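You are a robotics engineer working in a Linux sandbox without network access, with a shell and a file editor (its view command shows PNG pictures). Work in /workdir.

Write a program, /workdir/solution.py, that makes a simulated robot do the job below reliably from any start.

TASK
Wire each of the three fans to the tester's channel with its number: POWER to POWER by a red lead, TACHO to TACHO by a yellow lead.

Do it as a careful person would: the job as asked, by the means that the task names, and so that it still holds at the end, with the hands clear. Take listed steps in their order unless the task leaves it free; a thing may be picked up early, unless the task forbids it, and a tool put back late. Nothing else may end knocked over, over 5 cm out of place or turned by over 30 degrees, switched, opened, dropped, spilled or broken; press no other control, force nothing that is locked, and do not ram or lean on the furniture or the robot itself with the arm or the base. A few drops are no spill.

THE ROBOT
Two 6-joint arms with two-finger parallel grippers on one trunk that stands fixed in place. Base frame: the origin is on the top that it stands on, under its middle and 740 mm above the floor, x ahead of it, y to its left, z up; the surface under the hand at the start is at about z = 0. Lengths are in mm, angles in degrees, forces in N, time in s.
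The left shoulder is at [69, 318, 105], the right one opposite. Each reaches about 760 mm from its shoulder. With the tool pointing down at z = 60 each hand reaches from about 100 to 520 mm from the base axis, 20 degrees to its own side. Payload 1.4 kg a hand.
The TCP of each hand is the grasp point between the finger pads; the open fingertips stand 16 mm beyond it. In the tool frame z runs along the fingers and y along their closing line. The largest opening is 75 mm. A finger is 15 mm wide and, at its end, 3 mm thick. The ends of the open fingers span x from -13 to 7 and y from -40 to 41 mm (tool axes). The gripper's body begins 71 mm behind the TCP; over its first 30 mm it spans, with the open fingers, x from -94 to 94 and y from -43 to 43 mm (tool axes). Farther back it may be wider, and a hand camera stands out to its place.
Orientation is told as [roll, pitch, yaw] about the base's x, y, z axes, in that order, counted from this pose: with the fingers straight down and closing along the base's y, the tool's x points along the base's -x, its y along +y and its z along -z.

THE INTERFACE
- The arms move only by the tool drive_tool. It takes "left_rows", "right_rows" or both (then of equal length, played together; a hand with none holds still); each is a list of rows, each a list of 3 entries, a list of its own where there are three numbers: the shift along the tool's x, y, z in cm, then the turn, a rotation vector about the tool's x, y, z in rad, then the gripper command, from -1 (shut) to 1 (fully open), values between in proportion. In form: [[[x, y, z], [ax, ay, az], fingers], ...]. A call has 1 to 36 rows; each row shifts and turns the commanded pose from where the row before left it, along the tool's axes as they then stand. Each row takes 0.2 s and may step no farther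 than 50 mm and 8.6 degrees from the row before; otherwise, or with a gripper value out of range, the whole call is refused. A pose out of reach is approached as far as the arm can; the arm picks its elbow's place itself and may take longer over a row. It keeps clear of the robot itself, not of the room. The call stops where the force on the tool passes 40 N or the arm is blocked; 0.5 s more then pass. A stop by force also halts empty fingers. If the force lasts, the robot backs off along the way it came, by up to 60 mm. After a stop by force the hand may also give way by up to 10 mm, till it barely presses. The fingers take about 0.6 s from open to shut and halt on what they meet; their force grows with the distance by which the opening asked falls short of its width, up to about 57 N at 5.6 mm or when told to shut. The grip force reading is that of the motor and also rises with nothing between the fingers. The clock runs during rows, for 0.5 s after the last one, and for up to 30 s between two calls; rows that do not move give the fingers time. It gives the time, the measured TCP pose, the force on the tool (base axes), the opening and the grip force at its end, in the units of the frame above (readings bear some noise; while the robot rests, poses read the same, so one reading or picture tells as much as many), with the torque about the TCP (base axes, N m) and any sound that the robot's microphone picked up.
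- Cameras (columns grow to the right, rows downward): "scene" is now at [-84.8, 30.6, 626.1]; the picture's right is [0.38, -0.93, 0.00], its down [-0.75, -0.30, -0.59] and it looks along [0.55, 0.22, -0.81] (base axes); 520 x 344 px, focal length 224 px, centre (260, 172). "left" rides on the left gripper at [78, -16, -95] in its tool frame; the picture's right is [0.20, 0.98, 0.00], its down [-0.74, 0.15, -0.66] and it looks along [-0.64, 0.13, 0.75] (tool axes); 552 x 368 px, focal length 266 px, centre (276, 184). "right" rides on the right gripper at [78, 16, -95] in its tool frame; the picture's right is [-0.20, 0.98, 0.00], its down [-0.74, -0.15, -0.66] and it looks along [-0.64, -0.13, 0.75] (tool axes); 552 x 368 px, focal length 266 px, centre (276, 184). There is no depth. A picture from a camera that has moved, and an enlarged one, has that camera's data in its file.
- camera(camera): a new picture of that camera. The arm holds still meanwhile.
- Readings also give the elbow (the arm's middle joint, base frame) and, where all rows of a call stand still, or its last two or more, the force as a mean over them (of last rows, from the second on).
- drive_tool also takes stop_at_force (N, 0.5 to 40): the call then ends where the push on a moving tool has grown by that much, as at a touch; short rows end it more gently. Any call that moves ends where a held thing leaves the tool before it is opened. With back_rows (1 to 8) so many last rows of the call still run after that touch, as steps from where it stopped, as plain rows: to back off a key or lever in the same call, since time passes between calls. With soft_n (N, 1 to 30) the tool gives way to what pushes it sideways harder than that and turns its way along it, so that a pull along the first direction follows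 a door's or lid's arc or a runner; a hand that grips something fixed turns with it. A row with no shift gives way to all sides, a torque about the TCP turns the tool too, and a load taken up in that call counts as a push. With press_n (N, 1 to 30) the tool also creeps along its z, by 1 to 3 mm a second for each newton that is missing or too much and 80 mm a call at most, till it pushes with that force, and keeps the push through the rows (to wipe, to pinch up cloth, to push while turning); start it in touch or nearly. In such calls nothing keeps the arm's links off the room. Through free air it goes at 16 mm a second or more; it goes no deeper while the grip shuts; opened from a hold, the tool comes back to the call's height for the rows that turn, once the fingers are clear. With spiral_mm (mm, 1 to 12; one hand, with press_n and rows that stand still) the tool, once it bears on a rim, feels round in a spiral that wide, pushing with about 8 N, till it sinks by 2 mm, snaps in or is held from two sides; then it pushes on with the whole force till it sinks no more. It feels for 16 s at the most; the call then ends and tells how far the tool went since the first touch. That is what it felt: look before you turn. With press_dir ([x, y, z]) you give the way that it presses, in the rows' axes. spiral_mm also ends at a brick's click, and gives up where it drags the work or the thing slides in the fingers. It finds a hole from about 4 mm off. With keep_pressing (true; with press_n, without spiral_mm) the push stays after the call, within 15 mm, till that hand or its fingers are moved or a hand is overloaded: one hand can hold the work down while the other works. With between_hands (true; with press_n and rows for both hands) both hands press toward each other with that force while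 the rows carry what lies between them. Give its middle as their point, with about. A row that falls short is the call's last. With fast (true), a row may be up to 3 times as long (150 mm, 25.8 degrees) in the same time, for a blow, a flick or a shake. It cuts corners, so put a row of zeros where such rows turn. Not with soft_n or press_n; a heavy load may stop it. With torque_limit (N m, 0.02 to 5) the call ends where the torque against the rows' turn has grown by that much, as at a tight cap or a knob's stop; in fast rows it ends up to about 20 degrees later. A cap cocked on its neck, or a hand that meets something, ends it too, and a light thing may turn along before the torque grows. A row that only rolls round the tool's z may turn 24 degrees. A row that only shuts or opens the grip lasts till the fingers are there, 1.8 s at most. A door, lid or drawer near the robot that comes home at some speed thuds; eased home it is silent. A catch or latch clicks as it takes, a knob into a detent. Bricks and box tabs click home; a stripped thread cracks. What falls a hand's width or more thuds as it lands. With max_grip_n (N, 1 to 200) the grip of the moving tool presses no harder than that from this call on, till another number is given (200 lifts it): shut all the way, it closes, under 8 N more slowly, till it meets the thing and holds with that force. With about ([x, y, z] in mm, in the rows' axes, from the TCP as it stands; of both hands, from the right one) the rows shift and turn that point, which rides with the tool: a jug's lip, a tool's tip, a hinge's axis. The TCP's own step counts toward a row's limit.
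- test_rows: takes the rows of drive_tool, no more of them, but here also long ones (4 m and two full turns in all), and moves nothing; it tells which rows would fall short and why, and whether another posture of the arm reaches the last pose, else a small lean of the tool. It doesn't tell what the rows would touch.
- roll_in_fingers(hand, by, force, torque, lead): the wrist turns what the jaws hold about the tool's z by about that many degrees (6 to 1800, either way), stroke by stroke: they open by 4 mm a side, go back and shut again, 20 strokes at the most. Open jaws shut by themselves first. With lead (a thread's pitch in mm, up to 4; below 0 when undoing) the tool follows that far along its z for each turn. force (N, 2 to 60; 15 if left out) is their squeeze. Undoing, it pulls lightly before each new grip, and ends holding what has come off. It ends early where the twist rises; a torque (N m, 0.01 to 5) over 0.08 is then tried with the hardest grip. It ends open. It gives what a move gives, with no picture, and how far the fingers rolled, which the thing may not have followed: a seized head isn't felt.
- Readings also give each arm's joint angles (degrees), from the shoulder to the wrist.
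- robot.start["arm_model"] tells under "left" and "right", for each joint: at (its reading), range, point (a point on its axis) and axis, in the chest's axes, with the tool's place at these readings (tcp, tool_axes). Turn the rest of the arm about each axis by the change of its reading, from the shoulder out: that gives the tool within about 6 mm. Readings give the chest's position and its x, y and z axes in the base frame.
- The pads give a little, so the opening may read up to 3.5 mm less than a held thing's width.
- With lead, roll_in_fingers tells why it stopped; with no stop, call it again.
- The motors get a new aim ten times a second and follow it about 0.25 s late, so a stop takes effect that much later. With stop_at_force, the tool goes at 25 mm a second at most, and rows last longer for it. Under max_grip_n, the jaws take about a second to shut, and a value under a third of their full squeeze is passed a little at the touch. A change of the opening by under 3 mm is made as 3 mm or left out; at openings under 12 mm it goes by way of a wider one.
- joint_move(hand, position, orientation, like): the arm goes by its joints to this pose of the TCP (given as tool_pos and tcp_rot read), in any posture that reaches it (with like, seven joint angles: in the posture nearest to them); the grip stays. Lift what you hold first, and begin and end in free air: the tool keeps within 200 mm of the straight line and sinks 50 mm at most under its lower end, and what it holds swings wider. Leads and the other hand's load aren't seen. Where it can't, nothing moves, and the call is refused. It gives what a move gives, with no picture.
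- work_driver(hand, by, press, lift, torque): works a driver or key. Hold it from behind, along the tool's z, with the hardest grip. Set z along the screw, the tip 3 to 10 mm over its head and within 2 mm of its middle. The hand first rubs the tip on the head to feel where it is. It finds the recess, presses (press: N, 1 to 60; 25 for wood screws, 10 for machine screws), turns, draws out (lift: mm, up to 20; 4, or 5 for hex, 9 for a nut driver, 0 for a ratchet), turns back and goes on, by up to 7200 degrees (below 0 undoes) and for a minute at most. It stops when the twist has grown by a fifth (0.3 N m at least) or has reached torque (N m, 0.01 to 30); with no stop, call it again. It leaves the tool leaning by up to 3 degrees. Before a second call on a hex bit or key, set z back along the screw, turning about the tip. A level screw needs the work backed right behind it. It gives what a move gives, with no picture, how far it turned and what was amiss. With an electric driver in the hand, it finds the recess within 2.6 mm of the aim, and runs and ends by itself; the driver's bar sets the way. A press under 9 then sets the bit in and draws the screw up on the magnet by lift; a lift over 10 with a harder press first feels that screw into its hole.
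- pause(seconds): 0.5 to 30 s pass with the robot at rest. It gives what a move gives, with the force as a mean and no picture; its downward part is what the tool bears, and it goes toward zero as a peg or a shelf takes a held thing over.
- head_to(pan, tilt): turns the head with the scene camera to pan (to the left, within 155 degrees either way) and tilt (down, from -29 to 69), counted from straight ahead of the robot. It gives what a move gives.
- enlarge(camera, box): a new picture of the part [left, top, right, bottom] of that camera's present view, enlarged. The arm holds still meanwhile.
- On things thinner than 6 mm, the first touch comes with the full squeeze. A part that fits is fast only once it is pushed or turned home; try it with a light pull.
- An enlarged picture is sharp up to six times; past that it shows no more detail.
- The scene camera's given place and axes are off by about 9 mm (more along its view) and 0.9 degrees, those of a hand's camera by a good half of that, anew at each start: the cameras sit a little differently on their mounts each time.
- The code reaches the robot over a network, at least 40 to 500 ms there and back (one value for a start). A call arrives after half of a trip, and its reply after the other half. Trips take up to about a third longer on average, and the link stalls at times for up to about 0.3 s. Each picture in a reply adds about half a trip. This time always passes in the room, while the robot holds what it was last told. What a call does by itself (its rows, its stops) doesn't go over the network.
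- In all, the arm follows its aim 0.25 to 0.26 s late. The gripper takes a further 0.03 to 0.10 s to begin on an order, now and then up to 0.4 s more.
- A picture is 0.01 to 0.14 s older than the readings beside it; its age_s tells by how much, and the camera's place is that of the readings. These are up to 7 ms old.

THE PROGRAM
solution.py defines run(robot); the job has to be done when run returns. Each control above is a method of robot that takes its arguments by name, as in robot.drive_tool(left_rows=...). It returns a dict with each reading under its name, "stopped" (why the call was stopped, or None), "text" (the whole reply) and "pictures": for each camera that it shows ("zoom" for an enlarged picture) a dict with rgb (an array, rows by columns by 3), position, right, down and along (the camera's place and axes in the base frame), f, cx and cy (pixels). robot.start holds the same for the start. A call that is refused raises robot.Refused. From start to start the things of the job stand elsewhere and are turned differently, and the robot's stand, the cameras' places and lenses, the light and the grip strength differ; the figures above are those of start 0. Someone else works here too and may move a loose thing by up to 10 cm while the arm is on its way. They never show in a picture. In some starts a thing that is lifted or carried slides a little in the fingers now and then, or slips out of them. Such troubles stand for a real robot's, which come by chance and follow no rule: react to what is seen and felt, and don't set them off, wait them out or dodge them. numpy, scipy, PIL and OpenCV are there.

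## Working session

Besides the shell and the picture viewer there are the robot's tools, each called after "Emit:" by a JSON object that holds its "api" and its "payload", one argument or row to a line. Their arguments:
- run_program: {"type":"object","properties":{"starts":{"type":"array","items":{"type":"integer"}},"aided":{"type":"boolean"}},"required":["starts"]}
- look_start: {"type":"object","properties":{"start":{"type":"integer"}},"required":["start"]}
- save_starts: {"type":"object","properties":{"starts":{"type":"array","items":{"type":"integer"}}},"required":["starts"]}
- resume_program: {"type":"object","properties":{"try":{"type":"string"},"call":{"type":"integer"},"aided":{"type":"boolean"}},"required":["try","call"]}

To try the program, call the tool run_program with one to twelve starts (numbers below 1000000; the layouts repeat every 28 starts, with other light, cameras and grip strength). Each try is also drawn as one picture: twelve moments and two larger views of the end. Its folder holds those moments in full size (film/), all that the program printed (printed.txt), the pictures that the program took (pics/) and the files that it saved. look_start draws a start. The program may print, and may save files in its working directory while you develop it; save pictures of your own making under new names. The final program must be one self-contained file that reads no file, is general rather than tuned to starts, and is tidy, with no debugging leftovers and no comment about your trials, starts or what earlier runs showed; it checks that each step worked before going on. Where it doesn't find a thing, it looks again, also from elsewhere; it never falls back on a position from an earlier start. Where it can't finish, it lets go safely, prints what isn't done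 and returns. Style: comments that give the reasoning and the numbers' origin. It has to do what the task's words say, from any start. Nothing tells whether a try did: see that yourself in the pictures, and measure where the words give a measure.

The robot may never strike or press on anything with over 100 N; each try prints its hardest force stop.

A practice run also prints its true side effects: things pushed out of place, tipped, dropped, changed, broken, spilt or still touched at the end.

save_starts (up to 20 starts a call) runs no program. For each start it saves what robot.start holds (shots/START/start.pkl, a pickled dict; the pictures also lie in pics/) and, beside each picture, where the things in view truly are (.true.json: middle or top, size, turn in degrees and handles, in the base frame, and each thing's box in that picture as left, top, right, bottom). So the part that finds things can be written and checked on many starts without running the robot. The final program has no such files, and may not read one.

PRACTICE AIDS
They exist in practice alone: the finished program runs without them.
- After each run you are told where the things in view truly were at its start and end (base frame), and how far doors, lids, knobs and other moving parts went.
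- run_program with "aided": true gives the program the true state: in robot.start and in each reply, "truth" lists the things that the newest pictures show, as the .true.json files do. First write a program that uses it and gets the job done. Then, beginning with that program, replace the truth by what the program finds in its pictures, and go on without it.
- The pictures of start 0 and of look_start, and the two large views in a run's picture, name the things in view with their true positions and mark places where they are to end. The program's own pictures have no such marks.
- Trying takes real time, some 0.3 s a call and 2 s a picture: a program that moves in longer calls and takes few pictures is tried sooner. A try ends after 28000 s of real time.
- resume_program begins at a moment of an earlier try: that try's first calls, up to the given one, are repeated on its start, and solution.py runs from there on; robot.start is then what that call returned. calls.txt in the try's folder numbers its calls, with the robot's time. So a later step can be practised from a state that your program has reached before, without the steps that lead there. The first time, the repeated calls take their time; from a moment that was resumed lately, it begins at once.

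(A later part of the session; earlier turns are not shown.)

```bash
cd /workdir/dev; cat p3_look.py p5_job.py e21.py
```

```text
FROM_ABOVE = ([37, 66], [1, 0])
FROM_THE_SIDE = ([25, 40, 55, 68], [0, 1, 1, 0])
HOME = 2.5


def in_sight(arm, pose, points, slant):
    """How well the hand's camera would see each point, 0 to 1."""
    camera = pose @ arm.mount
    lens = arm.lens
    uv = lens.project(points, camera)
    tips = lens.project(FINGERTIP + np.outer([-1, 1], Y) * (arm.opening / 2))
    fingers = (uv[:, 1] > tips[:, 1].min() - 12) & (np.abs(uv[:, 0] - tips[:, 0].mean()) < 110 + 0.9 * (uv[:, 1] - tips[:, 1].min()))
    sight = camera.p - points
    distance = np.linalg.norm(sight, axis=1)
    along = points[:, None] + sight[:, None] * np.array([0.08, 0.15, 0.25, 0.35, 0.5])[:, None]
    hidden = (box_distance(along.reshape(-1, 3), STATION_BOXES) < 8).reshape(len(points), -1).any(1)
    hidden |= (np.linalg.norm(along[..., :2] - arm.base[:2], axis=2) < 55).any(1)
    ahead = -sight @ camera.R[:, 2] > 0
    seen_at = np.degrees(np.arccos(sight[:, 2] / distance))
    quality = np.interp(seen_at, *slant) * np.clip(330 / distance, 0, 1)
    return quality * (lens.inside(uv, 20) & ahead & ~fingers & ~hidden)


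def viewpoint(arm, points, weights, slant=FROM_ABOVE, tried=()):
    centre = np.average(points, 0, weights)
    middle = unit(np.r_[(np.array([276, 105]) - arm.lens.centre) / arm.lens.f, 1])
    aimed = turn(unit(np.cross(middle, Z)) * np.degrees(np.arccos(middle[2])))
    now, best = arm.joints, (0.0, None, None)
    directions = [(0, 0)] + list(itertools.product((18, 36, 50), range(0, 360, 30)))
    for distance, (off_vertical, bearing), roll in itertools.product((260, 340), directions, range(0, 360, 20)):
        axes = turn(Z * bearing) @ turn(Y * (180 - off_vertical)) @ turn(Z * roll)
        camera = Pose(centre - distance * axes[:, 2], axes @ aimed)
        pose = camera @ arm.mount.inverse()
        q = arm.joints_for(pose)
        if slack(q) < 6 or pose.p[2] < 130:
            continue
        seen = in_sight(arm, pose, points, slant)
        novelty = min([1] + [0.1 + np.linalg.norm(camera.p - place) / 120 for place in tried])
        worth = np.average(seen, weights=weights) * novelty * (1 - np.abs(q - now).max() / 1500)
        if worth > best[0] and min(arm.room(q)) > 30:
            best = (worth, pose, seen)
    if best[1] is None:
        raise Trouble("no place to look from")
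    return best[1:]


def places(low, high):
    """Where a plug's middle may be, over that part of the bench."""
    points = plane_grid(low, high, 0, 35).reshape(-1, 3)
    points[:, 2] = [support(point) + BODY_WIDTH / 2 for point in points]
    return points[(points[:, 2] < 60) & (box_distance(points, BENCH_BOXES) > 0)]


class Plug:
    def __init__(self, colour, pose, quality):
        self.colour, self.pose, self.quality = colour, pose, quality

    @property
    def p(self):
        return self.pose(MIDDLE)

    @property
    def axis(self):
        return self.pose.R[:, 2]

    def __repr__(self):
        roll = (np.degrees(np.arctan2(self.pose.R[2, 1], self.pose.R[2, 0])) + 45) % 90 - 45
        odd = f"/s{-np.degrees(np.arcsin(self.axis[2])):.0f}r{roll:.0f}" if abs(self.axis[2]) > .1 or abs(roll) > 6 else ""
        return f"{self.colour[0]}({','.join(str(int(v)) for v in self.p.round())})@{heading(self.axis):.0f}{odd}q{self.quality * 100:.0f}"


def see_plugs(arm, view, known, wanted):
    blank_jacks(view, arm.rig.seated)
    hide_fingers(view, arm.here, arm.opening, 1.5)
    found = []
    for colour in PIN:
        for score, guess in spot_plugs(view, colour, BODY_WIDTH / 2):
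            if box_distance(guess(MIDDLE)[None], BENCH_BOXES)[0] < 0:
                continue
            pose, quality = fit_flat(view, colour, guess)
            uv = view.project(guess(MIDDLE))
            seen_before = any(other.colour == colour and np.linalg.norm(view.project(other.p) - uv) < 12 * view.scale(other.p)
                              for other in known if other.quality > 0.85)
            likely = score > 1.15 or box_distance(guess(MIDDLE)[None], STATION_BOXES)[0] > 35
            if quality > 0.7 and score > 1.15:
                found.append(Plug(colour, pose, quality))
            elif colour in wanted and likely and not seen_before and np.linalg.norm(guess.p - view.pose.p) < 450:
                close = arm.look(guess(MIDDLE), 110)
                blank_jacks(close, arm.rig.seated)
                hide_fingers(close, arm.here, arm.opening, 1.5)
                pose, quality = fit_any_way(close, colour, guess)
                pose, score = right_way_round(close, colour, pose)
                detail("doubt", round(score, 2), Plug(colour, pose, quality))
                if quality > 0.5 and score > 1.1:
                    found.append(Plug(colour, pose, quality))
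    return found


def survey(arm, points, weights, wanted, enough):
    plugs, tried = [], []
    arm.opening = FULL_OPENING
    for count in range(1, 7):
        pose, seen = viewpoint(arm, points, weights, tried=tried)
        arm.travel(pose)
        view, _ = arm.orient()
        tried.append(view.pose.p)
        for plug in see_plugs(arm, view, plugs, wanted):
            same = [other for other in plugs if other.colour == plug.colour and np.linalg.norm(plug.p - other.p) < 12]
            plugs = [other for other in plugs if other not in same] + [max(same + [plug], key=lambda p: p.quality)]
        if enough(plugs, count):
            break
        weights = weights * ((1 - seen) ** 2 + 0.01)
    note("survey", count, plugs)
    return plugs


def inspect(arm):
    """Returns the plugs that aren't home, as {jack: how far it stands out}, and those that couldn't be seen."""
    heights, tried = {jack: [] for jack in arm.rig.seated}, []
    arm.opening = FULL_OPENING
    for count in range(10):
        jacks = [jack for jack, found in heights.items() if len(found) < 2 and min(found, default=np.inf) > HOME]
        if not jacks:
            break
        points = np.array([JACKS[jack] + Z * BODY_LENGTH for jack in jacks])
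        weights = np.ones(len(jacks))
        weights[count % len(jacks)] += len(jacks) * (count > 1)
        pose, seen = viewpoint(arm, points, weights, FROM_THE_SIDE, tried)
        arm.travel(pose)
        view, rim_points = arm.orient()
        tried.append(view.pose.p)
        for jack, point, worth in zip(jacks, points, seen):
            if worth > 0.15 and rim_points >= 60:
                height = standing_proud(arm.look(point - 10 * Z, 100), jack, arm.rig.seated[jack])
                heights[jack] += [] if height is None else [height]
    note("inspect", len(tried), " ".join(f"{j[0][0]}{j[1]}{j[2][0]}{np.round(h, 1)}" for j, h in heights.items()))
    return ({jack: min(found) for jack, found in heights.items() if len(found) > 1 and min(found) > HOME or found == [np.inf]},
            [jack for jack, found in heights.items() if not found])


def unlike_a_lead(a, b):
    """0 for two plugs that lie side by side as those of a lead that nobody has touched."""
    return abs(np.linalg.norm(a.p - b.p) - 48) / 5 + np.linalg.norm(a.axis - b.axis) * 6 + abs((a.p - b.p) @ a.axis) / 5


def pair_up(plugs, limit=8):
    pairs = []
    for a, b in sorted(itertools.combinations(plugs, 2), key=lambda pair: unlike_a_lead(*pair)):
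        if a.colour == b.colour and unlike_a_lead(a, b) < limit and not any(a in pair or b in pair for pair in pairs):
            pairs.append((a, b))
    return pairs


def recognise(leads, plugs):
    """Which of the plugs belong to these leads? Returns the ends of each as they lie now, and the plugs left over."""
    def change(old, new):
        return 7 if new is None else np.linalg.norm(old.p - new.p) / 10 + 2 * np.linalg.norm(old.axis - new.axis)

    def cost(ends, now):
        shoved = sum(map(change, ends, now))
        moved = 3 + unlike_a_lead(*now) + shoved / 10 if len(now) == 2 and None not in now else np.inf
        return min(shoved, moved)

    found, rest = [], list(plugs)
    for lead in leads:
        candidates = [plug for plug in rest if plug.colour == lead.colour and np.linalg.norm(plug.p - lead.ends[0].p) < 200]
        now = min(itertools.permutations(candidates + [None] * 2, len(lead.ends)), key=lambda now: cost(lead.ends, now))
        found.append([new or old for old, new in zip(lead.ends, now)])
        rest = [plug for plug in rest if plug not in now]
    return found, rest


class Lead:
    def __init__(self, channel, colour):
        self.channel, self.colour = channel, colour
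        self.jacks = [(row, channel, colour) for row in ("fan", "tester")]
        self.side = np.sign(JACKS[self.jacks[0]][1])
        self.ends = []


class Job:
    def __init__(self, robot):
        self.rig = Rig(robot)
        self.leads = [Lead(channel, colour) for channel in (1, 2, 3) for colour in PIN]
        self.waiting = []
        self.proud, self.unseen = {}, []
        self.arm = self.active = None

    def begin(self):
        rig = self.rig
        picture = rig.robot.start["pictures"]["scene"]
        for arm in rig.arms.values():
            arm.through([arm.joints - [0, 15, 0, 0, 0, 0]])
        for pan in (0, 35, -35, 70, -70, None):
            score, rig.station = find_station(View(picture, picture_pose(picture)))
            if score > 6:
                break
            if pan is None:
                raise Trouble("can't find the tester and the fans")
            rig.call("head_to", pan=pan, tilt=55)
            picture = rig.call("camera", camera="scene")["pictures"]["scene"]
        self.arm, self.active = sorted(rig.arms.values(), key=lambda arm: np.linalg.norm(arm.base))

    def use(self, arm):
        if self.active is not arm:
            self.active.fold()
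            self.active = arm
        if not arm.sightings:
            arm.calibrate()
            tried = []
            while not arm.sightings:
                if len(tried) == 4:
                    raise Trouble("the hand's camera can't make out the jacks")
                arm.travel(viewpoint(arm, np.array(list(JACKS.values())) + 10 * Z, np.ones(len(JACKS)), tried=tried)[0])
                tried.append(arm.orient(45)[0].pose.p)

    def empty(self, lead):
        return [jack for jack in lead.jacks if jack not in self.rig.seated or jack in self.proud]

    def anchor(self, lead):
        return next((JACKS[jack] for jack in lead.jacks if jack in self.rig.seated), None)

    @property
    def spares(self):
        return [plug for lead in self.waiting for plug in lead.ends]

    def share_out(self, side):
        """Find the leads on one side of the station, and give each its channel."""
        untouched = sorted((lead for lead in self.leads if len(self.empty(lead)) == 2), key=lambda lead: side * lead.channel)
        if not untouched:
            return
        points = places((-150, 110), (400, 400)) * [1, side, 1]
        own = lambda plugs: [plug for plug in plugs if plug.p[1] * side > 0]
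        plugs = own(survey(self.arm, points, 1.0 * (points[:, 2] < 10), PIN,
                           lambda plugs, views: views >= 2 and len(pair_up(own(plugs))) >= min(len(untouched), 3)))
        stock = pair_up(plugs, 30)
        stock += [(plug,) for plug in plugs if plug.quality > 0.8 and not any(plug in pair for pair in stock)]
        for colour in PIN:
            found = sorted((ends for ends in stock if ends[0].colour == colour), key=lambda ends: -ends[0].p[0])
            for lead, ends in zip((lead for lead in untouched if lead.colour == colour), found):
                lead.ends, lead.side = list(ends), np.sign(2 - lead.channel) or side
                self.waiting.append(lead)
        self.waiting.sort(key=lambda lead: abs(JACKS[lead.jacks[0]][1]))

    def find_loose(self, lead):
        """The loose plugs of the lead in work: those of its colour that no waiting lead accounts for."""
        anchor, side = self.anchor(lead), lead.side
        centre = np.array([100, side * 260]) if anchor is None else anchor[:2]
        points = places((-220, -420), (420, 420))
        weights = 0.01 + ((np.linalg.norm(points[:, :2] - centre, axis=1) < 330)
                          * np.where(points[:, 1] * side > 60, 1, 0.1) * np.where(points[:, 2] < 20, 1, 0.3))

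        def loose(plugs):
            rest = [plug for plug in recognise(self.waiting, plugs)[1] if plug.colour == lead.colour]
            twins = [] if anchor is None else sum(pair_up(rest, 5), ())
            return [plug for plug in rest if plug not in twins and np.linalg.norm(plug.p[:2] - centre) < 370 and plug.p[1] * side > -170]

        least = 2 if any(other.colour == lead.colour for other in self.waiting) else 1
        plugs = survey(self.arm, points, weights, [lead.colour], lambda plugs, views: views >= least and loose(plugs))
        found = loose(plugs)
        for other, ends in zip(self.waiting, recognise(self.waiting, plugs)[0]):
            other.ends = ends
        if not found:
            raise Trouble(f"can't find a loose end of the {lead.colour} lead")
        if anchor is None:
            return found
        return [min(found, key=lambda plug: np.linalg.norm(plug.p - [30, side * 260, 0]) / 500 - plug.quality)]

    def easiest(self, ends):
        costs = [plan_grasp(self.arm, plug, self.spares + [end for end in ends if end is not plug])[0] + plug.p[0] / 50 for plug in ends]
        return ends[int(np.argmin(costs))], min(costs)

    def tow(self, lead, ends):
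        plans = {arm: plan_tow(arm, ends) for arm in self.rig.arms.values()}
        arm = min(plans, key=lambda arm: plans[arm][0] + 15 * (arm is not self.arm))
        _, point, axes = plans[arm]
        note("tow", arm.side, [round(min(p[0], 999)) for p in plans.values()])
        if point is None:
            return False
        self.use(arm)
        take_cord(arm, lead.colour, point, axes)
        draw_out(arm, self.arm, lead.jacks[0], lead.side, self.spares)
        put_down(arm, lead.side)
        self.use(self.arm)
        return True

    def take(self, lead, another_way):
        """Get one of the lead's plugs into the hand."""
        ends, lead.ends = lead.ends, []
        plugged = [jack for jack in lead.jacks if jack in self.rig.seated]
        for jack in plugged:
            if jack in self.proud:
                return unplug(self.arm, jack, self.proud.pop(jack))
        if plugged and another_way:
            return unplug(self.arm, plugged[0])
        ends = ends or self.find_loose(lead)
        plug, cost = self.easiest(ends)
        if plugged and cost == np.inf:
            return unplug(self.arm, plugged[0])
        if not plugged and (cost > 110 or another_way) and self.tow(lead, ends):
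            ends = self.find_loose(lead)
            plug, cost = self.easiest(ends)
        pick(self.arm, plug, self.spares + [end for end in ends if end is not plug])

    def seat(self, lead):
        """Put the held plug into the lead's next jack, or lay it down for a better grip."""
        arm, jack = self.arm, self.empty(lead)[0]
        if self.anchor(lead) is None:
            draw_out(arm, arm, jack, lead.side, self.spares)
            measure_hold(arm, lead.colour, 3)
        for sidestep in (0, 0, -20, 20):
            for _ in range(2):
                if UPRIGHT < pitch_of(arm.held) < 110:
                    stand_up(arm, lead.colour, lead.side)
            yaw = plan_insertion(arm, jack)
            if yaw is None:
                lead.ends = [lay_down(arm, lead.colour, lead.side, self.anchor(lead), self.spares)]
                return
            if insert(arm, jack, yaw, sidestep * lead.side):
                return
            find_hold(arm, lead.colour)
        raise Trouble(f"the plug doesn't go into {name_of(jack)}")

    def let_go(self, lead):
        arm = self.active
        with contextlib.suppress(*SETBACKS):
            if arm.holds(1):
                arm.grip(0, force=30)
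            arm.travel(arm.here.shifted(30 * Z), 0.5)
            if arm.held and arm.holds(9):
                lead.ends = [lay_down(arm, lead.colour, lead.side, self.anchor(lead), self.spares)]
        with contextlib.suppress(*SETBACKS):
            if arm.holds(1):
                put_down(arm, lead.side)
        arm.held = None
        arm.grip(PICK_OPENING)

    def wire(self, lead):
        failures = 0
        for _ in range(12):
            if not self.empty(lead) or failures > 7:
                break
            try:
                self.use(self.arm)
                another_way = failures % 3 == 2
                failures += another_way
                self.take(lead, another_way)
                self.seat(lead)
            except SETBACKS as trouble:
                note("TROUBLE", trouble)
                note("EXC", "" if isinstance(trouble, Trouble) else __import__("traceback").format_exc())
                print(f"{lead.colour} lead {lead.channel}: {trouble}")
                snapshot(self.active, [60, lead.side * 130, 30], 650)
                failures += 1
                self.let_go(lead)
            if self.rig.sounds.count("pop") > self.rig.pops_explained:
                self.check()

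    def check(self):
        self.use(self.arm)
        self.rig.pops_explained = self.rig.sounds.count("pop")
        faults, self.unseen = inspect(self.arm)
        self.proud = {jack: height for jack, height in faults.items() if height < np.inf}
        for jack in faults.keys() - self.proud.keys():
            del self.rig.seated[jack]

    def work_on(self, side):
        self.use(self.arm)
        self.waiting = []
        self.share_out(side)
        while self.waiting:
            self.wire(self.waiting.pop(0))
        for lead in self.leads:
            if self.anchor(lead) is not None:
                self.wire(lead)

    def do(self):
        self.begin()
        for _ in range(3):
            for side in (1, -1):
                try:
                    self.work_on(side)
                except SETBACKS as trouble:
                    note("TROUBLE outside", trouble)
                    print(trouble)
            self.check()
            if not any(map(self.empty, self.leads)):
                break
def run(robot):
    global SPY
    import traceback
    SPY=Spy(robot); np.set_printoptions(suppress=True); t=_time.process_time(); job=None
    try:
        job=Job(SPY); job.do(); snapshot(job.arm,[60,0,30],650); job.active.fold()
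    except Trouble as e: note('GAVE UP',e); print('GAVE UP',e)
    except KeyboardInterrupt: print('TIME')
    except Exception as e: note('CRASH',traceback.format_exc()); print('CRASH',repr(e))
    finally:
        SPY.save(); print('seated',job and len(job.rig.seated),'troubles',sum('TROUBLE' in l for l in SPY.lines),'cpu',round(_time.process_time()-t))
```

```bash
cd /workdir/dev; cat p4_skills.py
```

```text
GRIP_ON_PLUG = np.array([0.0, 0.0, -20.0])
GRIP_ON_TOOL = np.array([-3.0, 0.0, 9.0])
PICK_OPENING = 30.0
FINGER_ENDS = np.array([[x, y * (PICK_OPENING / 2 + 1.5), z] for x, z in ((4, 16), (-3, 13), (-11, 9)) for y in (-1, 1)])
WALL_X = STATION_BOXES[0, 1, 0]
UPRIGHT = 38
TETHER = 240
FOOTPRINT = _patch(range(-36, 16, 3), range(-15, 16, 3))


def grasp_pose(plug, axes, neighbours):
    pose = Pose(plug.pose(GRIP_ON_PLUG) - axes @ GRIP_ON_TOOL, axes)
    neighbours = [other for other in neighbours if np.linalg.norm(other.p - plug.p) < 50]

    def room(shift):
        ends = pose(FINGER_ENDS + shift * Y)
        return min(6, *(body_distance(other.pose.inverse()(ends)).min() for other in [plug] + neighbours)) - abs(shift) / 20

    shift = max((0, 3, -3, 6, -6, 8.5, -8.5), key=room)
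    sunk = max(support(end) - end[2] for end in pose(FINGER_ENDS + shift * Y))
    return pose.shifted(axes[:, 1] * shift + Z * max(sunk, -4)), sunk, room(shift)


def plan_grasp(arm, plug, neighbours, keep=None):
    """Returns the cost and the tool's axes."""
    options = []
    for pitch in (25, 35, 48, 62, 70, 80, 90, 100, 115, -35, -48, -62, -70, -80, -90, -100, -110, -120, -130):
        for roll in range(0, 360, 10):
            for skew in (0, 12, -12, 24, -24):
                axes = plug.pose.R @ turn(Z * roll) @ turn(X * skew) @ turn(-Y * pitch)
                lean = abs((roll + 45) % 90 - 45)
                work = 0 if 0 < pitch < UPRIGHT else 15 if 0 < pitch <= 100 else 75
                cost = work + skew ** 2 / 20 + lean ** 2 / 12 + max(abs(pitch) - 62, 0) ** 2 / 50
                if axes[2, 2] < -0.7 and axes[2, 0] < 0.52:
                    options.append((cost + (0 if keep is None else np.linalg.norm(axes - keep) * 10), axes))
    best = (np.inf, None)
    for cost, axes in sorted(options, key=lambda option: option[0]):
        if cost > best[0]:
            break
        pose, sunk, beside = grasp_pose(plug, axes, neighbours)
        q = arm.joints_for(pose)
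        room = min(slack(q), slack(arm.joints_for(hover(plug, axes, 30))))
        if room < 3 or sunk > 7:
            continue
        clearance, cords = arm.room(q, PICK_OPENING)
        if clearance > 0:
            cost += 3 * max(10 - room, 0) + 5 * max(8 - clearance, 0) + 5 * max(2 - beside, 0) + max(-cords, 0) / 1.5
            best = min(best, (cost, axes), key=lambda option: option[0])
    return best


def relocate(arm, plug, neighbours):
    """Returns the plug as it is seen now, and its neighbours."""
    view = arm.look(plug.p, 130)
    blank_jacks(view, arm.rig.seated)
    hide_fingers(view, arm.here, arm.opening, 1.5)
    spots = [Plug(colour, pose, score) for colour in PIN for score, pose in spot_plugs(view, colour, plug.p[2])]
    off = lambda spot: np.linalg.norm(spot.p - plug.p) + 15 * np.linalg.norm(spot.axis - plug.axis)
    near = sorted((spot for spot in spots if spot.colour == plug.colour and off(spot) < 40), key=off)
    for spot in near[:1] + [plug]:
        found = Plug(plug.colour, *fit_any_way(view, plug.colour, spot.pose))
        detail("relocate", found)
        if found.quality > 0.55:
            seen = [Plug(other.colour, other.pose.shifted(found.p - spot.p), other.quality) for other in spots
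                    if other.quality > 1.1 and np.linalg.norm(other.p - spot.p) > 11]
            known = [Plug(other.colour, other.pose.shifted(found.p - plug.p), other.quality) for other in neighbours]
            return found, seen + [other for other in known if all(np.linalg.norm(other.p - new.p) > 11 for new in seen)]
    raise Trouble(f"the {plug.colour} plug isn't where it was seen")


def measure_hold(arm, colour, pitch_sigma):
    if not arm.holds(9):
        raise Trouble(f"the {colour} plug has left the fingers")
    view = arm.look(arm.here(arm.held(MIDDLE)), 75)
    view.pose = arm.mount
    hide_fingers(view, Pose(0 * Z, np.eye(3)), 13, 0.9)
    hide_other_colour(view, colour, view.scale(FINGERTIP))
    hold, quality = held_plug(view, colour, arm.held, pitch_sigma)
    if pitch_sigma > 5 or quality < 0.75:
        pivot = arm.held(GRIP_ON_PLUG)
        for by in (15, -12, 35):
            axes = turn(Y * by) @ arm.held.R
            fit = held_plug(view, colour, Pose(pivot - axes @ GRIP_ON_PLUG, axes), max(pitch_sigma, 8))
            hold, quality = max((hold, quality), fit, key=lambda fit: fit[1])
    detail("hold", hold.p.round(1), round(pitch_of(hold)), round(quality, 2))
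    if quality > 0.72:
        arm.held = hold
    return quality > 0.72


def find_hold(arm, colour):
    """Measure a hold that may have changed a lot; where a cord is in the way, look again from higher up."""
    for _ in range(3):
        if measure_hold(arm, colour, 15):
            return
        arm.go(arm.target.shifted([-15, 0, 20]), step=12)
    raise Trouble(f"lost sight of the {colour} plug in the fingers")


def nominal_hold(pitch):
    axes = turn(Y * pitch)
    return Pose(GRIP_ON_TOOL - axes @ GRIP_ON_PLUG, axes)


def hover(plug, axes, height):
    return Pose(plug.pose(GRIP_ON_PLUG) - axes @ GRIP_ON_TOOL + height * unit(Z - axes[:, 2]), axes)


def pick(arm, plug, neighbours):
    arm.opening, axes = PICK_OPENING + 10, None
    for _ in range(3):
        last, (cost, axes) = axes, plan_grasp(arm, plug, neighbours, axes)
        if axes is None:
            raise Trouble(f"no way to grip the {plug.colour} plug")
        if last is not None and np.linalg.norm(turn_of(axes @ last.T)) < 25:
            break
        arm.travel(hover(plug, axes, 45))
        plug, neighbours = relocate(arm, plug, neighbours)
    note("grasp", plug, "yaw", round(heading(-axes[:, 0])), "tilt/lean", np.degrees(np.arcsin(axes[2, :2] * [-1, 1])).round(), "cost", round(cost))
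    arm.correct(hover(plug, axes, 22), step=8)
    arm.opening = PICK_OPENING
    direction = heading(plug.axis)
    plug, neighbours = relocate(arm, plug, neighbours)
    axes = turn(Z * np.clip(wrap(heading(plug.axis) - direction), -10, 10)) @ axes
    goal = grasp_pose(plug, axes, neighbours)[0]
    for height in (20, 17, -3):
        arm.correct(goal.shifted(height * Z), step=8)
    detail("descended", arm.here.offset_to(goal).round(1))
    arm.grip(0, force=20)
    arm.go(arm.target.shifted(15 * Z), step=8)
    if not 11 < arm.reading("width") < 16:
        arm.grip(PICK_OPENING)
        raise Trouble(f"missed the {plug.colour} plug")
    arm.held = nominal_hold(pitch_of(Pose(0 * Z, axes.T @ plug.pose.R)))
    arm.go(arm.target.shifted(30 * Z), step=12)
    measure_hold(arm, plug.colour, 2)


def unfitness(arm, place, direction, neighbours):
    """How bad a place on the mat is for a plug that is to be picked up again."""
    q = arm.joints_for(Pose(place + 3 * Z, tool_axes(direction + 180, -15)))
    leads = [other.p - np.outer([-10, 20, 50, 80, 110, 140], other.axis) for other in neighbours]
    crowding = sum(max(60 - np.linalg.norm(lead - place, axis=1).min(), 0) for lead in leads)
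    return crowding + 4 * max(20 - slack(q), 0) + 2 * max(25 - arm.clearance(q, PICK_OPENING), 0)


def aloft(arm, point, height):
    """The pose in which the lead hangs down over that point."""
    bearing = heading(point - arm.base)
    poses = [Pose(np.r_[point[:2], height] - turn(Z * bearing) @ X * 50, tool_axes(bearing, tilt)) for tilt in (45, 55, 65, 75)]
    return max(poses, key=lambda pose: min(slack(arm.joints_for(pose)), 10))


def draw_out(arm, picker, jack, side, neighbours):
    """Lift the whole lead off the bench, and let its other end down where it will be easy to pick up."""
    beyond = lambda direction, distance: (JACKS[jack] + turn(Z * direction) @ X * distance) * [1, 1, 0] + Z * BODY_WIDTH / 2

    def cost(direction):
        q = arm.joints_for(aloft(arm, beyond(direction, 300), 230))
        return (unfitness(picker, beyond(direction, 250), direction, neighbours) + abs(abs(direction) - 120) / 3
                + 4 * max(40 - arm.clearance(q), 0))

    direction = min(side * np.arange(85, 141, 5), key=cost)
    x, y, _ = arm.here.p
    note("draw out to", beyond(direction, 250).round(), direction, round(cost(direction)))
    arm.travel(aloft(arm, np.array([min(x, 240), side * max(side * y, 280), 0]), 370), 0.6)
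    arm.travel(aloft(arm, beyond(direction, 310), 370), 0.6)
    arm.travel(aloft(arm, beyond(direction, 290), 220), 0.4)


def cord_pose(point, axes):
    pose = Pose(point - axes @ [1, 0, 14], axes)
    return pose.shifted(-Z * pose(FINGER_ENDS * [1, 0.2, 1])[:, 2].min())


def plan_tow(arm, ends):
    """Returns the cost, the point on the cord and the tool's axes."""
    options = []
    for plug, behind, skew, tilt, lean in itertools.product(ends, (35, 60, 85, 110), range(-45, 46, 15), range(-20, 41, 10), range(-20, 21, 10)):
        point = plug.pose(-Z * (BODY_LENGTH + RELIEF_LENGTH + behind)) * [1, 1, 0] + CORD_RADIUS * Z
        for sense in (0, 180):
            axes = turn(Z * (heading(plug.axis) + sense + skew)) @ turn(X * lean) @ tool_axes(0, tilt)
            options.append((behind / 10 + skew ** 2 / 100 + lean ** 2 / 20 + (tilt + 20) ** 2 / 200, point, axes))
    best = (np.inf, None, None)
    for cost, point, axes in sorted(options, key=lambda option: option[0]):
        if cost > best[0]:
            break
        q = arm.joints_for(cord_pose(point, axes))
        room = min(slack(q), slack(arm.joints_for(cord_pose(point, axes).shifted(30 * Z))))
        if room > 3 and support(point) == 0:
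            clearance, cords = arm.room(q, PICK_OPENING)
            if clearance > 3:
                cost += 3 * max(15 - room, 0) + 3 * max(18 - clearance, 0) + max(-cords, 0) / 1.5
                best = min(best, (cost, point, axes), key=lambda option: option[0])
    return best


def take_cord(arm, colour, point, axes):
    arm.opening = PICK_OPENING + 10
    arm.travel(cord_pose(point, axes).shifted(35 * Z))
    for height in (15, 12, -7):
        view = arm.look(point, 130)
        width = cv2.distanceTransform(view.mask[colour].astype(np.uint8), cv2.DIST_L2, 3) / view.scale(point)
        middle = view.on_plane(np.argwhere((width > 0.6 * CORD_RADIUS) & (cv2.dilate(width, np.ones((31, 31))) < 4))[:, ::-1], CORD_RADIUS)
        off = np.linalg.norm(middle - point, axis=1)
        if off.min(initial=99) > 30:
            raise Trouble(f"the {colour} cord isn't where it was expected")
        point = middle[np.linalg.norm(middle - middle[off.argmin()], axis=1) < 4].mean(0)
        arm.opening = PICK_OPENING
        arm.correct(cord_pose(point, axes).shifted(height * Z), step=8)
    arm.correct(cord_pose(point, axes).shifted(-5 * Z), step=8)
    arm.grip(0, force=30)
    arm.go(arm.target.shifted(45 * Z), step=12)
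    note("cord", point.round(), "yaw", round(heading(-axes[:, 0])), "tilt/lean", np.degrees(np.arcsin(axes[2, :2] * [-1, 1])).round(), arm.reading("width"))
    if not 1 < arm.reading("width") < 12:
        raise Trouble(f"missed the {colour} cord")


def put_down(arm, side):
    place = np.array([30, side * 225, 45])
    arm.travel(Pose(place, tool_axes(heading(place - arm.base))), 0.5)
    arm.grip(PICK_OPENING)
    arm.go(arm.target.shifted(60 * Z))


def stand_up(arm, colour, side):
    pitch, tip = pitch_of(arm.held), arm.held(Z * PIN[colour])
    at = lambda point, place, tilt: Pose(place - tool_axes(0, tilt) @ point, tool_axes(0, tilt))
    sites = [np.array([WALL_X, side * y, 0]) for y in (140, 100, 50, 0)]
    site = max(sites, key=lambda site: min(arm.clearance(arm.joints_for(at(FINGERTIP, site + [12, 0, 45], 30)), BODY_WIDTH), 3))
    first, last = np.clip(pitch - 35, 15, 38), np.clip(-4 - 0.4 * (pitch - 62), -10, -4)
    while slack(arm.joints_for(at(FINGERTIP, site + [-25, 0, 40], last))) < 3 and last < 10:
        last += 2
    start = at(tip, site + [5, 0, 22], first)
    if abs(arm.here.p[1]) > 155 and arm.here.p[2] < 150:
        arm.travel(start.shifted([5, side * 90, 35]), 0.6)
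    arm.travel(start.shifted([5, 0, 35]), 0.6)
    arm.orient()
    arm.correct(start, step=8)
    arm.grip(0, force=2)
    for tilt, gap in ((first - 4, 9), ((first + last) / 2, 4), (last, 0)):
        goal = at(FINGERTIP, site + [gap, 0, 41], tilt)
        for _ in range(5):
            arm.correct(goal.shifted(-3 * X), step=4)
            short, lag = arm.here.offset_to(goal), arm.target.offset_to(arm.here)
            if (short[0] > -2 - gap / 3 and abs(short[2]) < 4 + gap) or lag[0] > 42:
                break
    arm.grip(0, force=60)
    arm.go(arm.here.shifted(8 * X), Pose(arm.here.p + [22, 0, 45], tool_axes(0, 20)), step=8)
    arm.held = Pose([-1, 0, 29], turn(Y * 25))
    find_hold(arm, colour)
    note("push y", site[1], "p0", round(pitch), "tilt", round(last), short[[0, 2, 4]].round(0), lag[[0, 2, 4]].round(0), "->", arm.held.p.round(0), round(pitch_of(arm.held)))


def lay_down(arm, colour, side, anchor, neighbours):
    """Put the held plug on the open mat, turned so that it can be taken by a good grip."""
    pitch = pitch_of(arm.held)
    tilt = np.clip(pitch - 90 * np.sign(pitch), -28, 35)
    outline = np.vstack([arm.held(BODY_SHAPE), arm.held([Z * PIN[colour]]), [FINGERTIP]])
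    lowest = (outline @ tool_axes(0, tilt).T)[:, 2].min()
    options = []
    for place in plane_grid((-40, 215), (141, 306), BODY_WIDTH / 2, 30).reshape(-1, 3) * [1, side, 1]:
        stretch = 0 if anchor is None else max(np.linalg.norm((place - anchor)[:2]) - TETHER + 20, 0)
        outward = side * 120 if anchor is None else heading(place - anchor)
        for direction in range(0, 360, 15):
            axes = tool_axes(direction + 180 * (pitch > 0), tilt)
            pose = Pose(np.r_[(place - axes @ arm.held(MIDDLE))[:2], 2 - lowest], axes)
            q = arm.joints_for(pose)
            if slack(q) > 2 and arm.clearance(q, PICK_OPENING) > 10:
                cost = (3 * stretch + abs(wrap(direction - outward)) / 5 + abs(abs(place[1]) - 275) / 5 + abs(place[0] - 20) / 10
                        + 4 * max(8 - slack(q), 0) + unfitness(arm, place, direction, neighbours))
                options.append([cost, pose, lying(place, direction)])
    if not options:
        raise Trouble("no place to lay the plug")
    for _ in range(3):
        chosen = min(options, key=lambda option: option[0])
        cost, pose, left = chosen
        note("lay", Plug(colour, left, 0), "pitch", round(pitch), "cost", round(cost))
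        arm.travel(pose.shifted(45 * Z), 0.6)
        view = arm.look()
        hide_fingers(view, arm.here, BODY_WIDTH, 3)
        view.hidden |= silhouette(view, (arm.here @ arm.held)(np.vstack([BODY_SHAPE, RELIEF_SHAPE])), 3 * view.scale(arm.here.p))
        clutter = (view.mask["red"] | view.mask["yellow"]) & ~view.hidden
        for option in options:
            option[0] += 300 * sample(clutter, view.project(option[2](FOOTPRINT))).mean()
        if chosen[0] < min(option[0] for option in options) + 15:
            break
    arm.correct(pose, step=8)
    arm.grip(PICK_OPENING)
    arm.held = None
    arm.go(arm.target.shifted(50 * Z), step=12)
    return Plug(colour, left, 0.0)


def insertion_pose(arm, jack, yaw, gap):
    return Pose(JACKS[jack] + Z * (PIN[jack[2]] + gap), tool_axes(yaw)) @ arm.held.inverse()


def plan_insertion(arm, jack):
    """The hand's best yaw, or None if the plug can't be pushed home as it is held."""
    best = (-np.inf, None)
    for yaw in range(-90, 91, 10):
        home, above = (arm.joints_for(insertion_pose(arm, jack, yaw, gap)) for gap in (-PIN[jack[2]], 20))
        room, (clearance, cords) = min(slack(home), slack(above)), arm.room(home, BODY_WIDTH)
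        if room > 2 and clearance > -0.5:
            worth = min(room, 12) + min(clearance, 14) + min(cords, 0) / 5 - abs(yaw) / 15
            best = max(best, (worth, yaw))
    return best[1] if 0 < pitch_of(arm.held) < 48 else None


def press(arm, poses, **options):
    snaps = arm.rig.sounds.count("snap")
    along = arm.held.R[:, 2].tolist()
    if arm.drive(poses, press_n=25, press_dir=along, **options):
        arm.drive([arm.aim] * 7, press_n=1, press_dir=along)
    arm.aim = arm.read
    arm.orient(12)
    return arm.rig.sounds.count("snap") > snaps


def insert(arm, jack, yaw, sidestep):
    """One go at pushing the held plug home. Returns whether it has snapped in."""
    colour = jack[2]
    pin = lambda: (arm.here @ arm.held)(Z * PIN[colour]) - JACKS[jack]
    above = lambda gap, aside=0: insertion_pose(arm, jack, yaw, gap).shifted(aside * Y)
    arm.grip(0, force=60)
    arm.travel(above(30, sidestep), 0.6)
    arm.orient()
    arm.correct(above(16, sidestep))
    measure_hold(arm, colour, 3)
    if sidestep:
        for gap, aside in ((3, sidestep), (1.5, sidestep), (1.5, -sidestep / 2)):
            arm.orient(12)
            arm.correct(above(gap, aside))
    for gap in (2.5 if sidestep else 5, 2.5, 2.5, 2.5, 2.5, 2.5):
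        arm.orient(12)
        lean = np.degrees(np.linalg.norm((arm.here @ arm.held).R[:2, 2]))
        if np.linalg.norm(pin()[:2]) < 0.8 and lean < 1.5 and pin()[2] < 4.5:
            break
        arm.correct(above(gap))
    for _ in range(3):
        arm.correct(above(-2.5))
        arm.orient(12)
        detail("set in", pin().round(1))
        if pin()[2] < 0.5 and np.linalg.norm(pin()[:2]) < 1.2:
            break
    note("insert", jack, "yaw", yaw, "tip", pin().round(1), round(lean, 1), 0, "->", end="")
    home = press(arm, [arm.aim] * 10, spiral_mm=4)
    note(pin().round(1), home, start="")
    if home or (np.linalg.norm(pin()[:2]) < 2 - min(pin()[2], 0) / 2 and rock(arm, colour)):
        release(arm, jack, yaw)
        return True
    arm.go(arm.here.shifted(35 * Z), step=5)
    return False


def rock(arm, colour):
    tip = Pose(arm.held(Z * PIN[colour]), arm.held.R)
    circle = [[3 * np.sin(a), 3 * np.cos(a)] for a in np.linspace(0, 2 * np.pi, 19)]
    leans = [[0, a] for a in (0, 0, 0, 1, 2, 3, 4, 4)] + circle + [[0, 2]] * 2
    home = press(arm, [arm.aim @ tip @ Pose(0 * Z, turn([*lean, 0])) @ tip.inverse() for lean in leans])
    note("rocked", home)
    return home


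def way_out(pose):
    back = unit(pose.R[:, 0] * [1, 1, 0])
    return pose.shifted(12 * back + 25 * Z), pose.shifted(45 * back + 70 * Z)


def release(arm, jack, yaw):
    arm.held = None
    arm.rig.seated[jack] = yaw
    arm.grip(26)
    arm.go(*way_out(arm.target), step=12)


def unplug(arm, jack, proud=0.0):
    """Take a plug out of its jack, by the grip with which it went in."""
    yaw = arm.rig.seated[jack]
    goal = Pose(JACKS[jack] + Z * (proud + 1), tool_axes(yaw)) @ nominal_hold(20).inverse()
    near, far = way_out(goal)
    arm.opening = 26
    arm.travel(far)
    for pose in (near, goal, goal):
        arm.orient()
        arm.correct(pose, step=8)
    if not 11 < arm.grip(0, force=60) < 16:
        arm.grip(26)
        arm.go(near, far, step=12)
        raise Trouble(f"missed the plug in {name_of(jack)}")
    del arm.rig.seated[jack]
    arm.held = nominal_hold(20)
    pops = arm.rig.sounds.count("pop")
    arm.go(arm.target.shifted(45 * Z), step=4)
    arm.rig.pops_explained += arm.rig.sounds.count("pop") > pops
    note("unplugged", jack, arm.reading("width"))
    find_hold(arm, jack[2])
```

```bash
cd /workdir; cat n.sh; cat dev/spy.py; G='.' W=200 ./n.sh 034 25 | head -120
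```

```text
#!/bin/sh
# n.sh RUN START [from to] : notes, or all details in a range of calls
f=/workdir/runs/$(printf %03d $1)_start$2/detail.txt
if [ -z "$3" ]; then grep -h '^\*' $f | grep -v "  \['stops so far" | grep -E "${G:-.}" | cut -c2-${W:-200}; else awk -F'[][]' -v a=$3 -v b=$4 '$2>=a && $2<=b' $f | sed "s/\['stops so.*//" | cut -c1-${W:-160}; fi


import pickle as _pickle, time as _time
LIMIT=2600
class Spy:
    "development only: logs calls and pictures"
    def __init__(s,robot):
        s._r=robot; s.start=robot.start; s.Refused=robot.Refused; s.log=[]; s.n=0; s.last=robot.start; s.lines=[]; s.rig=None
    def __getattr__(s,name):
        f=getattr(s._r,name)
        def call(**kw):
            if s.rig and s.last['clock']>LIMIT: raise KeyboardInterrupt
            o=f(**kw); s.n+=1
            for k,p in (o.get('pictures') or {}).items():
                jpg=cv2.imencode('.jpg',p['rgb'][...,::-1],[cv2.IMWRITE_JPEG_QUALITY,98,cv2.IMWRITE_JPEG_SAMPLING_FACTOR,cv2.IMWRITE_JPEG_SAMPLING_FACTOR_444])[1]; p={a:b for a,b in p.items() if a!='rgb'}; p.update(jpg=jpg,cam=kw.get('camera',k),truth=o.get('truth'),n=s.n,r={k:v for k,v in s.last.items() if k not in('pictures','text','arm_model','truth')})
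                s.log.append(p)
            if 'left_tool_pos' in o:
                s.last=o
                h='right' if 'right_rows' in kw or kw.get('hand')=='right' else 'left'
                extra=[l for l in o['text'].split('\n') if l.split(':')[0] not in o and l.strip() and not l.startswith('stop')]+[f'{k}={o[k]}' for k in o if k not in s.start and k!='truth' and 'allow' not in k and not k.startswith('stop') and 'mean' not in k]
                where=''
                if s.rig and s.rig.station: 
                    a=s.rig.arms[h]; s.rig.reply=o; H=a.here; where=f'{H.p.round(0)} yaw {heading(-H.R[:,0]):.0f} tilt {np.degrees(np.arcsin(-H.R[2,0])):.0f}'
                odd='press_n' not in kw and (extra or o['stopped'])
                (note if odd else detail)(f'{name[:5]} {h[0]} t{o["clock"]} {where} F{o[h+"_wrist_force"]} w{o[h+"_width"]}',{k:v for k,v in kw.items() if 'rows' not in k and k!='press_dir'} or '',(o['stopped'] or '')[:110],extra or '')
            return o
        return call
    def save(s):
        _pickle.dump(s.log,open('log.pkl','wb')); open('detail.txt','w').write('\n'.join(s.lines))
def detail(*a):
    SPY.lines.append(' '.join(map(str,[f'[{SPY.n}]',*[round(float(x),1) if isinstance(x,(float,np.floating)) and abs(x)>2 else x for x in a]])))
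def note(*a,end=None,start=None):
    if end is not None: SPY.pending=a; return
    if start is not None: a=SPY.pending+a
    detail(*a); SPY.lines[-1]='*'+SPY.lines[-1]
def _keep(arm,view): SPY.log[-1].update(pose=(view.pose.p,view.pose.R),station=(arm.station().p,arm.station().R),mount=(arm.mount.p,arm.mount.R),seated=dict(arm.rig.seated),held=arm.held and (arm.held.p,arm.held.R),errors=arm.errors)
_look,_orient=Arm.look,Arm.orient
def _l(arm,*a): v=_look(arm,*a); _keep(arm,v); return v
def _o(arm,*a): v=_orient(arm,*a); _keep(arm,v[0]); detail('orient',v[1]); return v
Arm.look,Arm.orient=_l,_o
def snapshot(arm,point=None,span=250):
    "scene zoom"
    p=SPY.start['pictures']['scene']; lens=View(p,picture_pose(p))
    arm.rig.picture('scene',lens,arm.station()(arm.here.p if point is None else point),span)
_insert=insert
def insert(arm,jack,*a):
    ok=_insert(arm,jack,*a)
    if not ok or jack[0]=='tester': snapshot(arm,[60,JACKS[jack][1]*.7,30],650)
    return ok
_init=Rig.__init__
def _i(rig,robot): _init(rig,robot); SPY.rig=rig
Rig.__init__=_igrep: /workdir/runs/028_start25/detail.txt: No such file or directory
```

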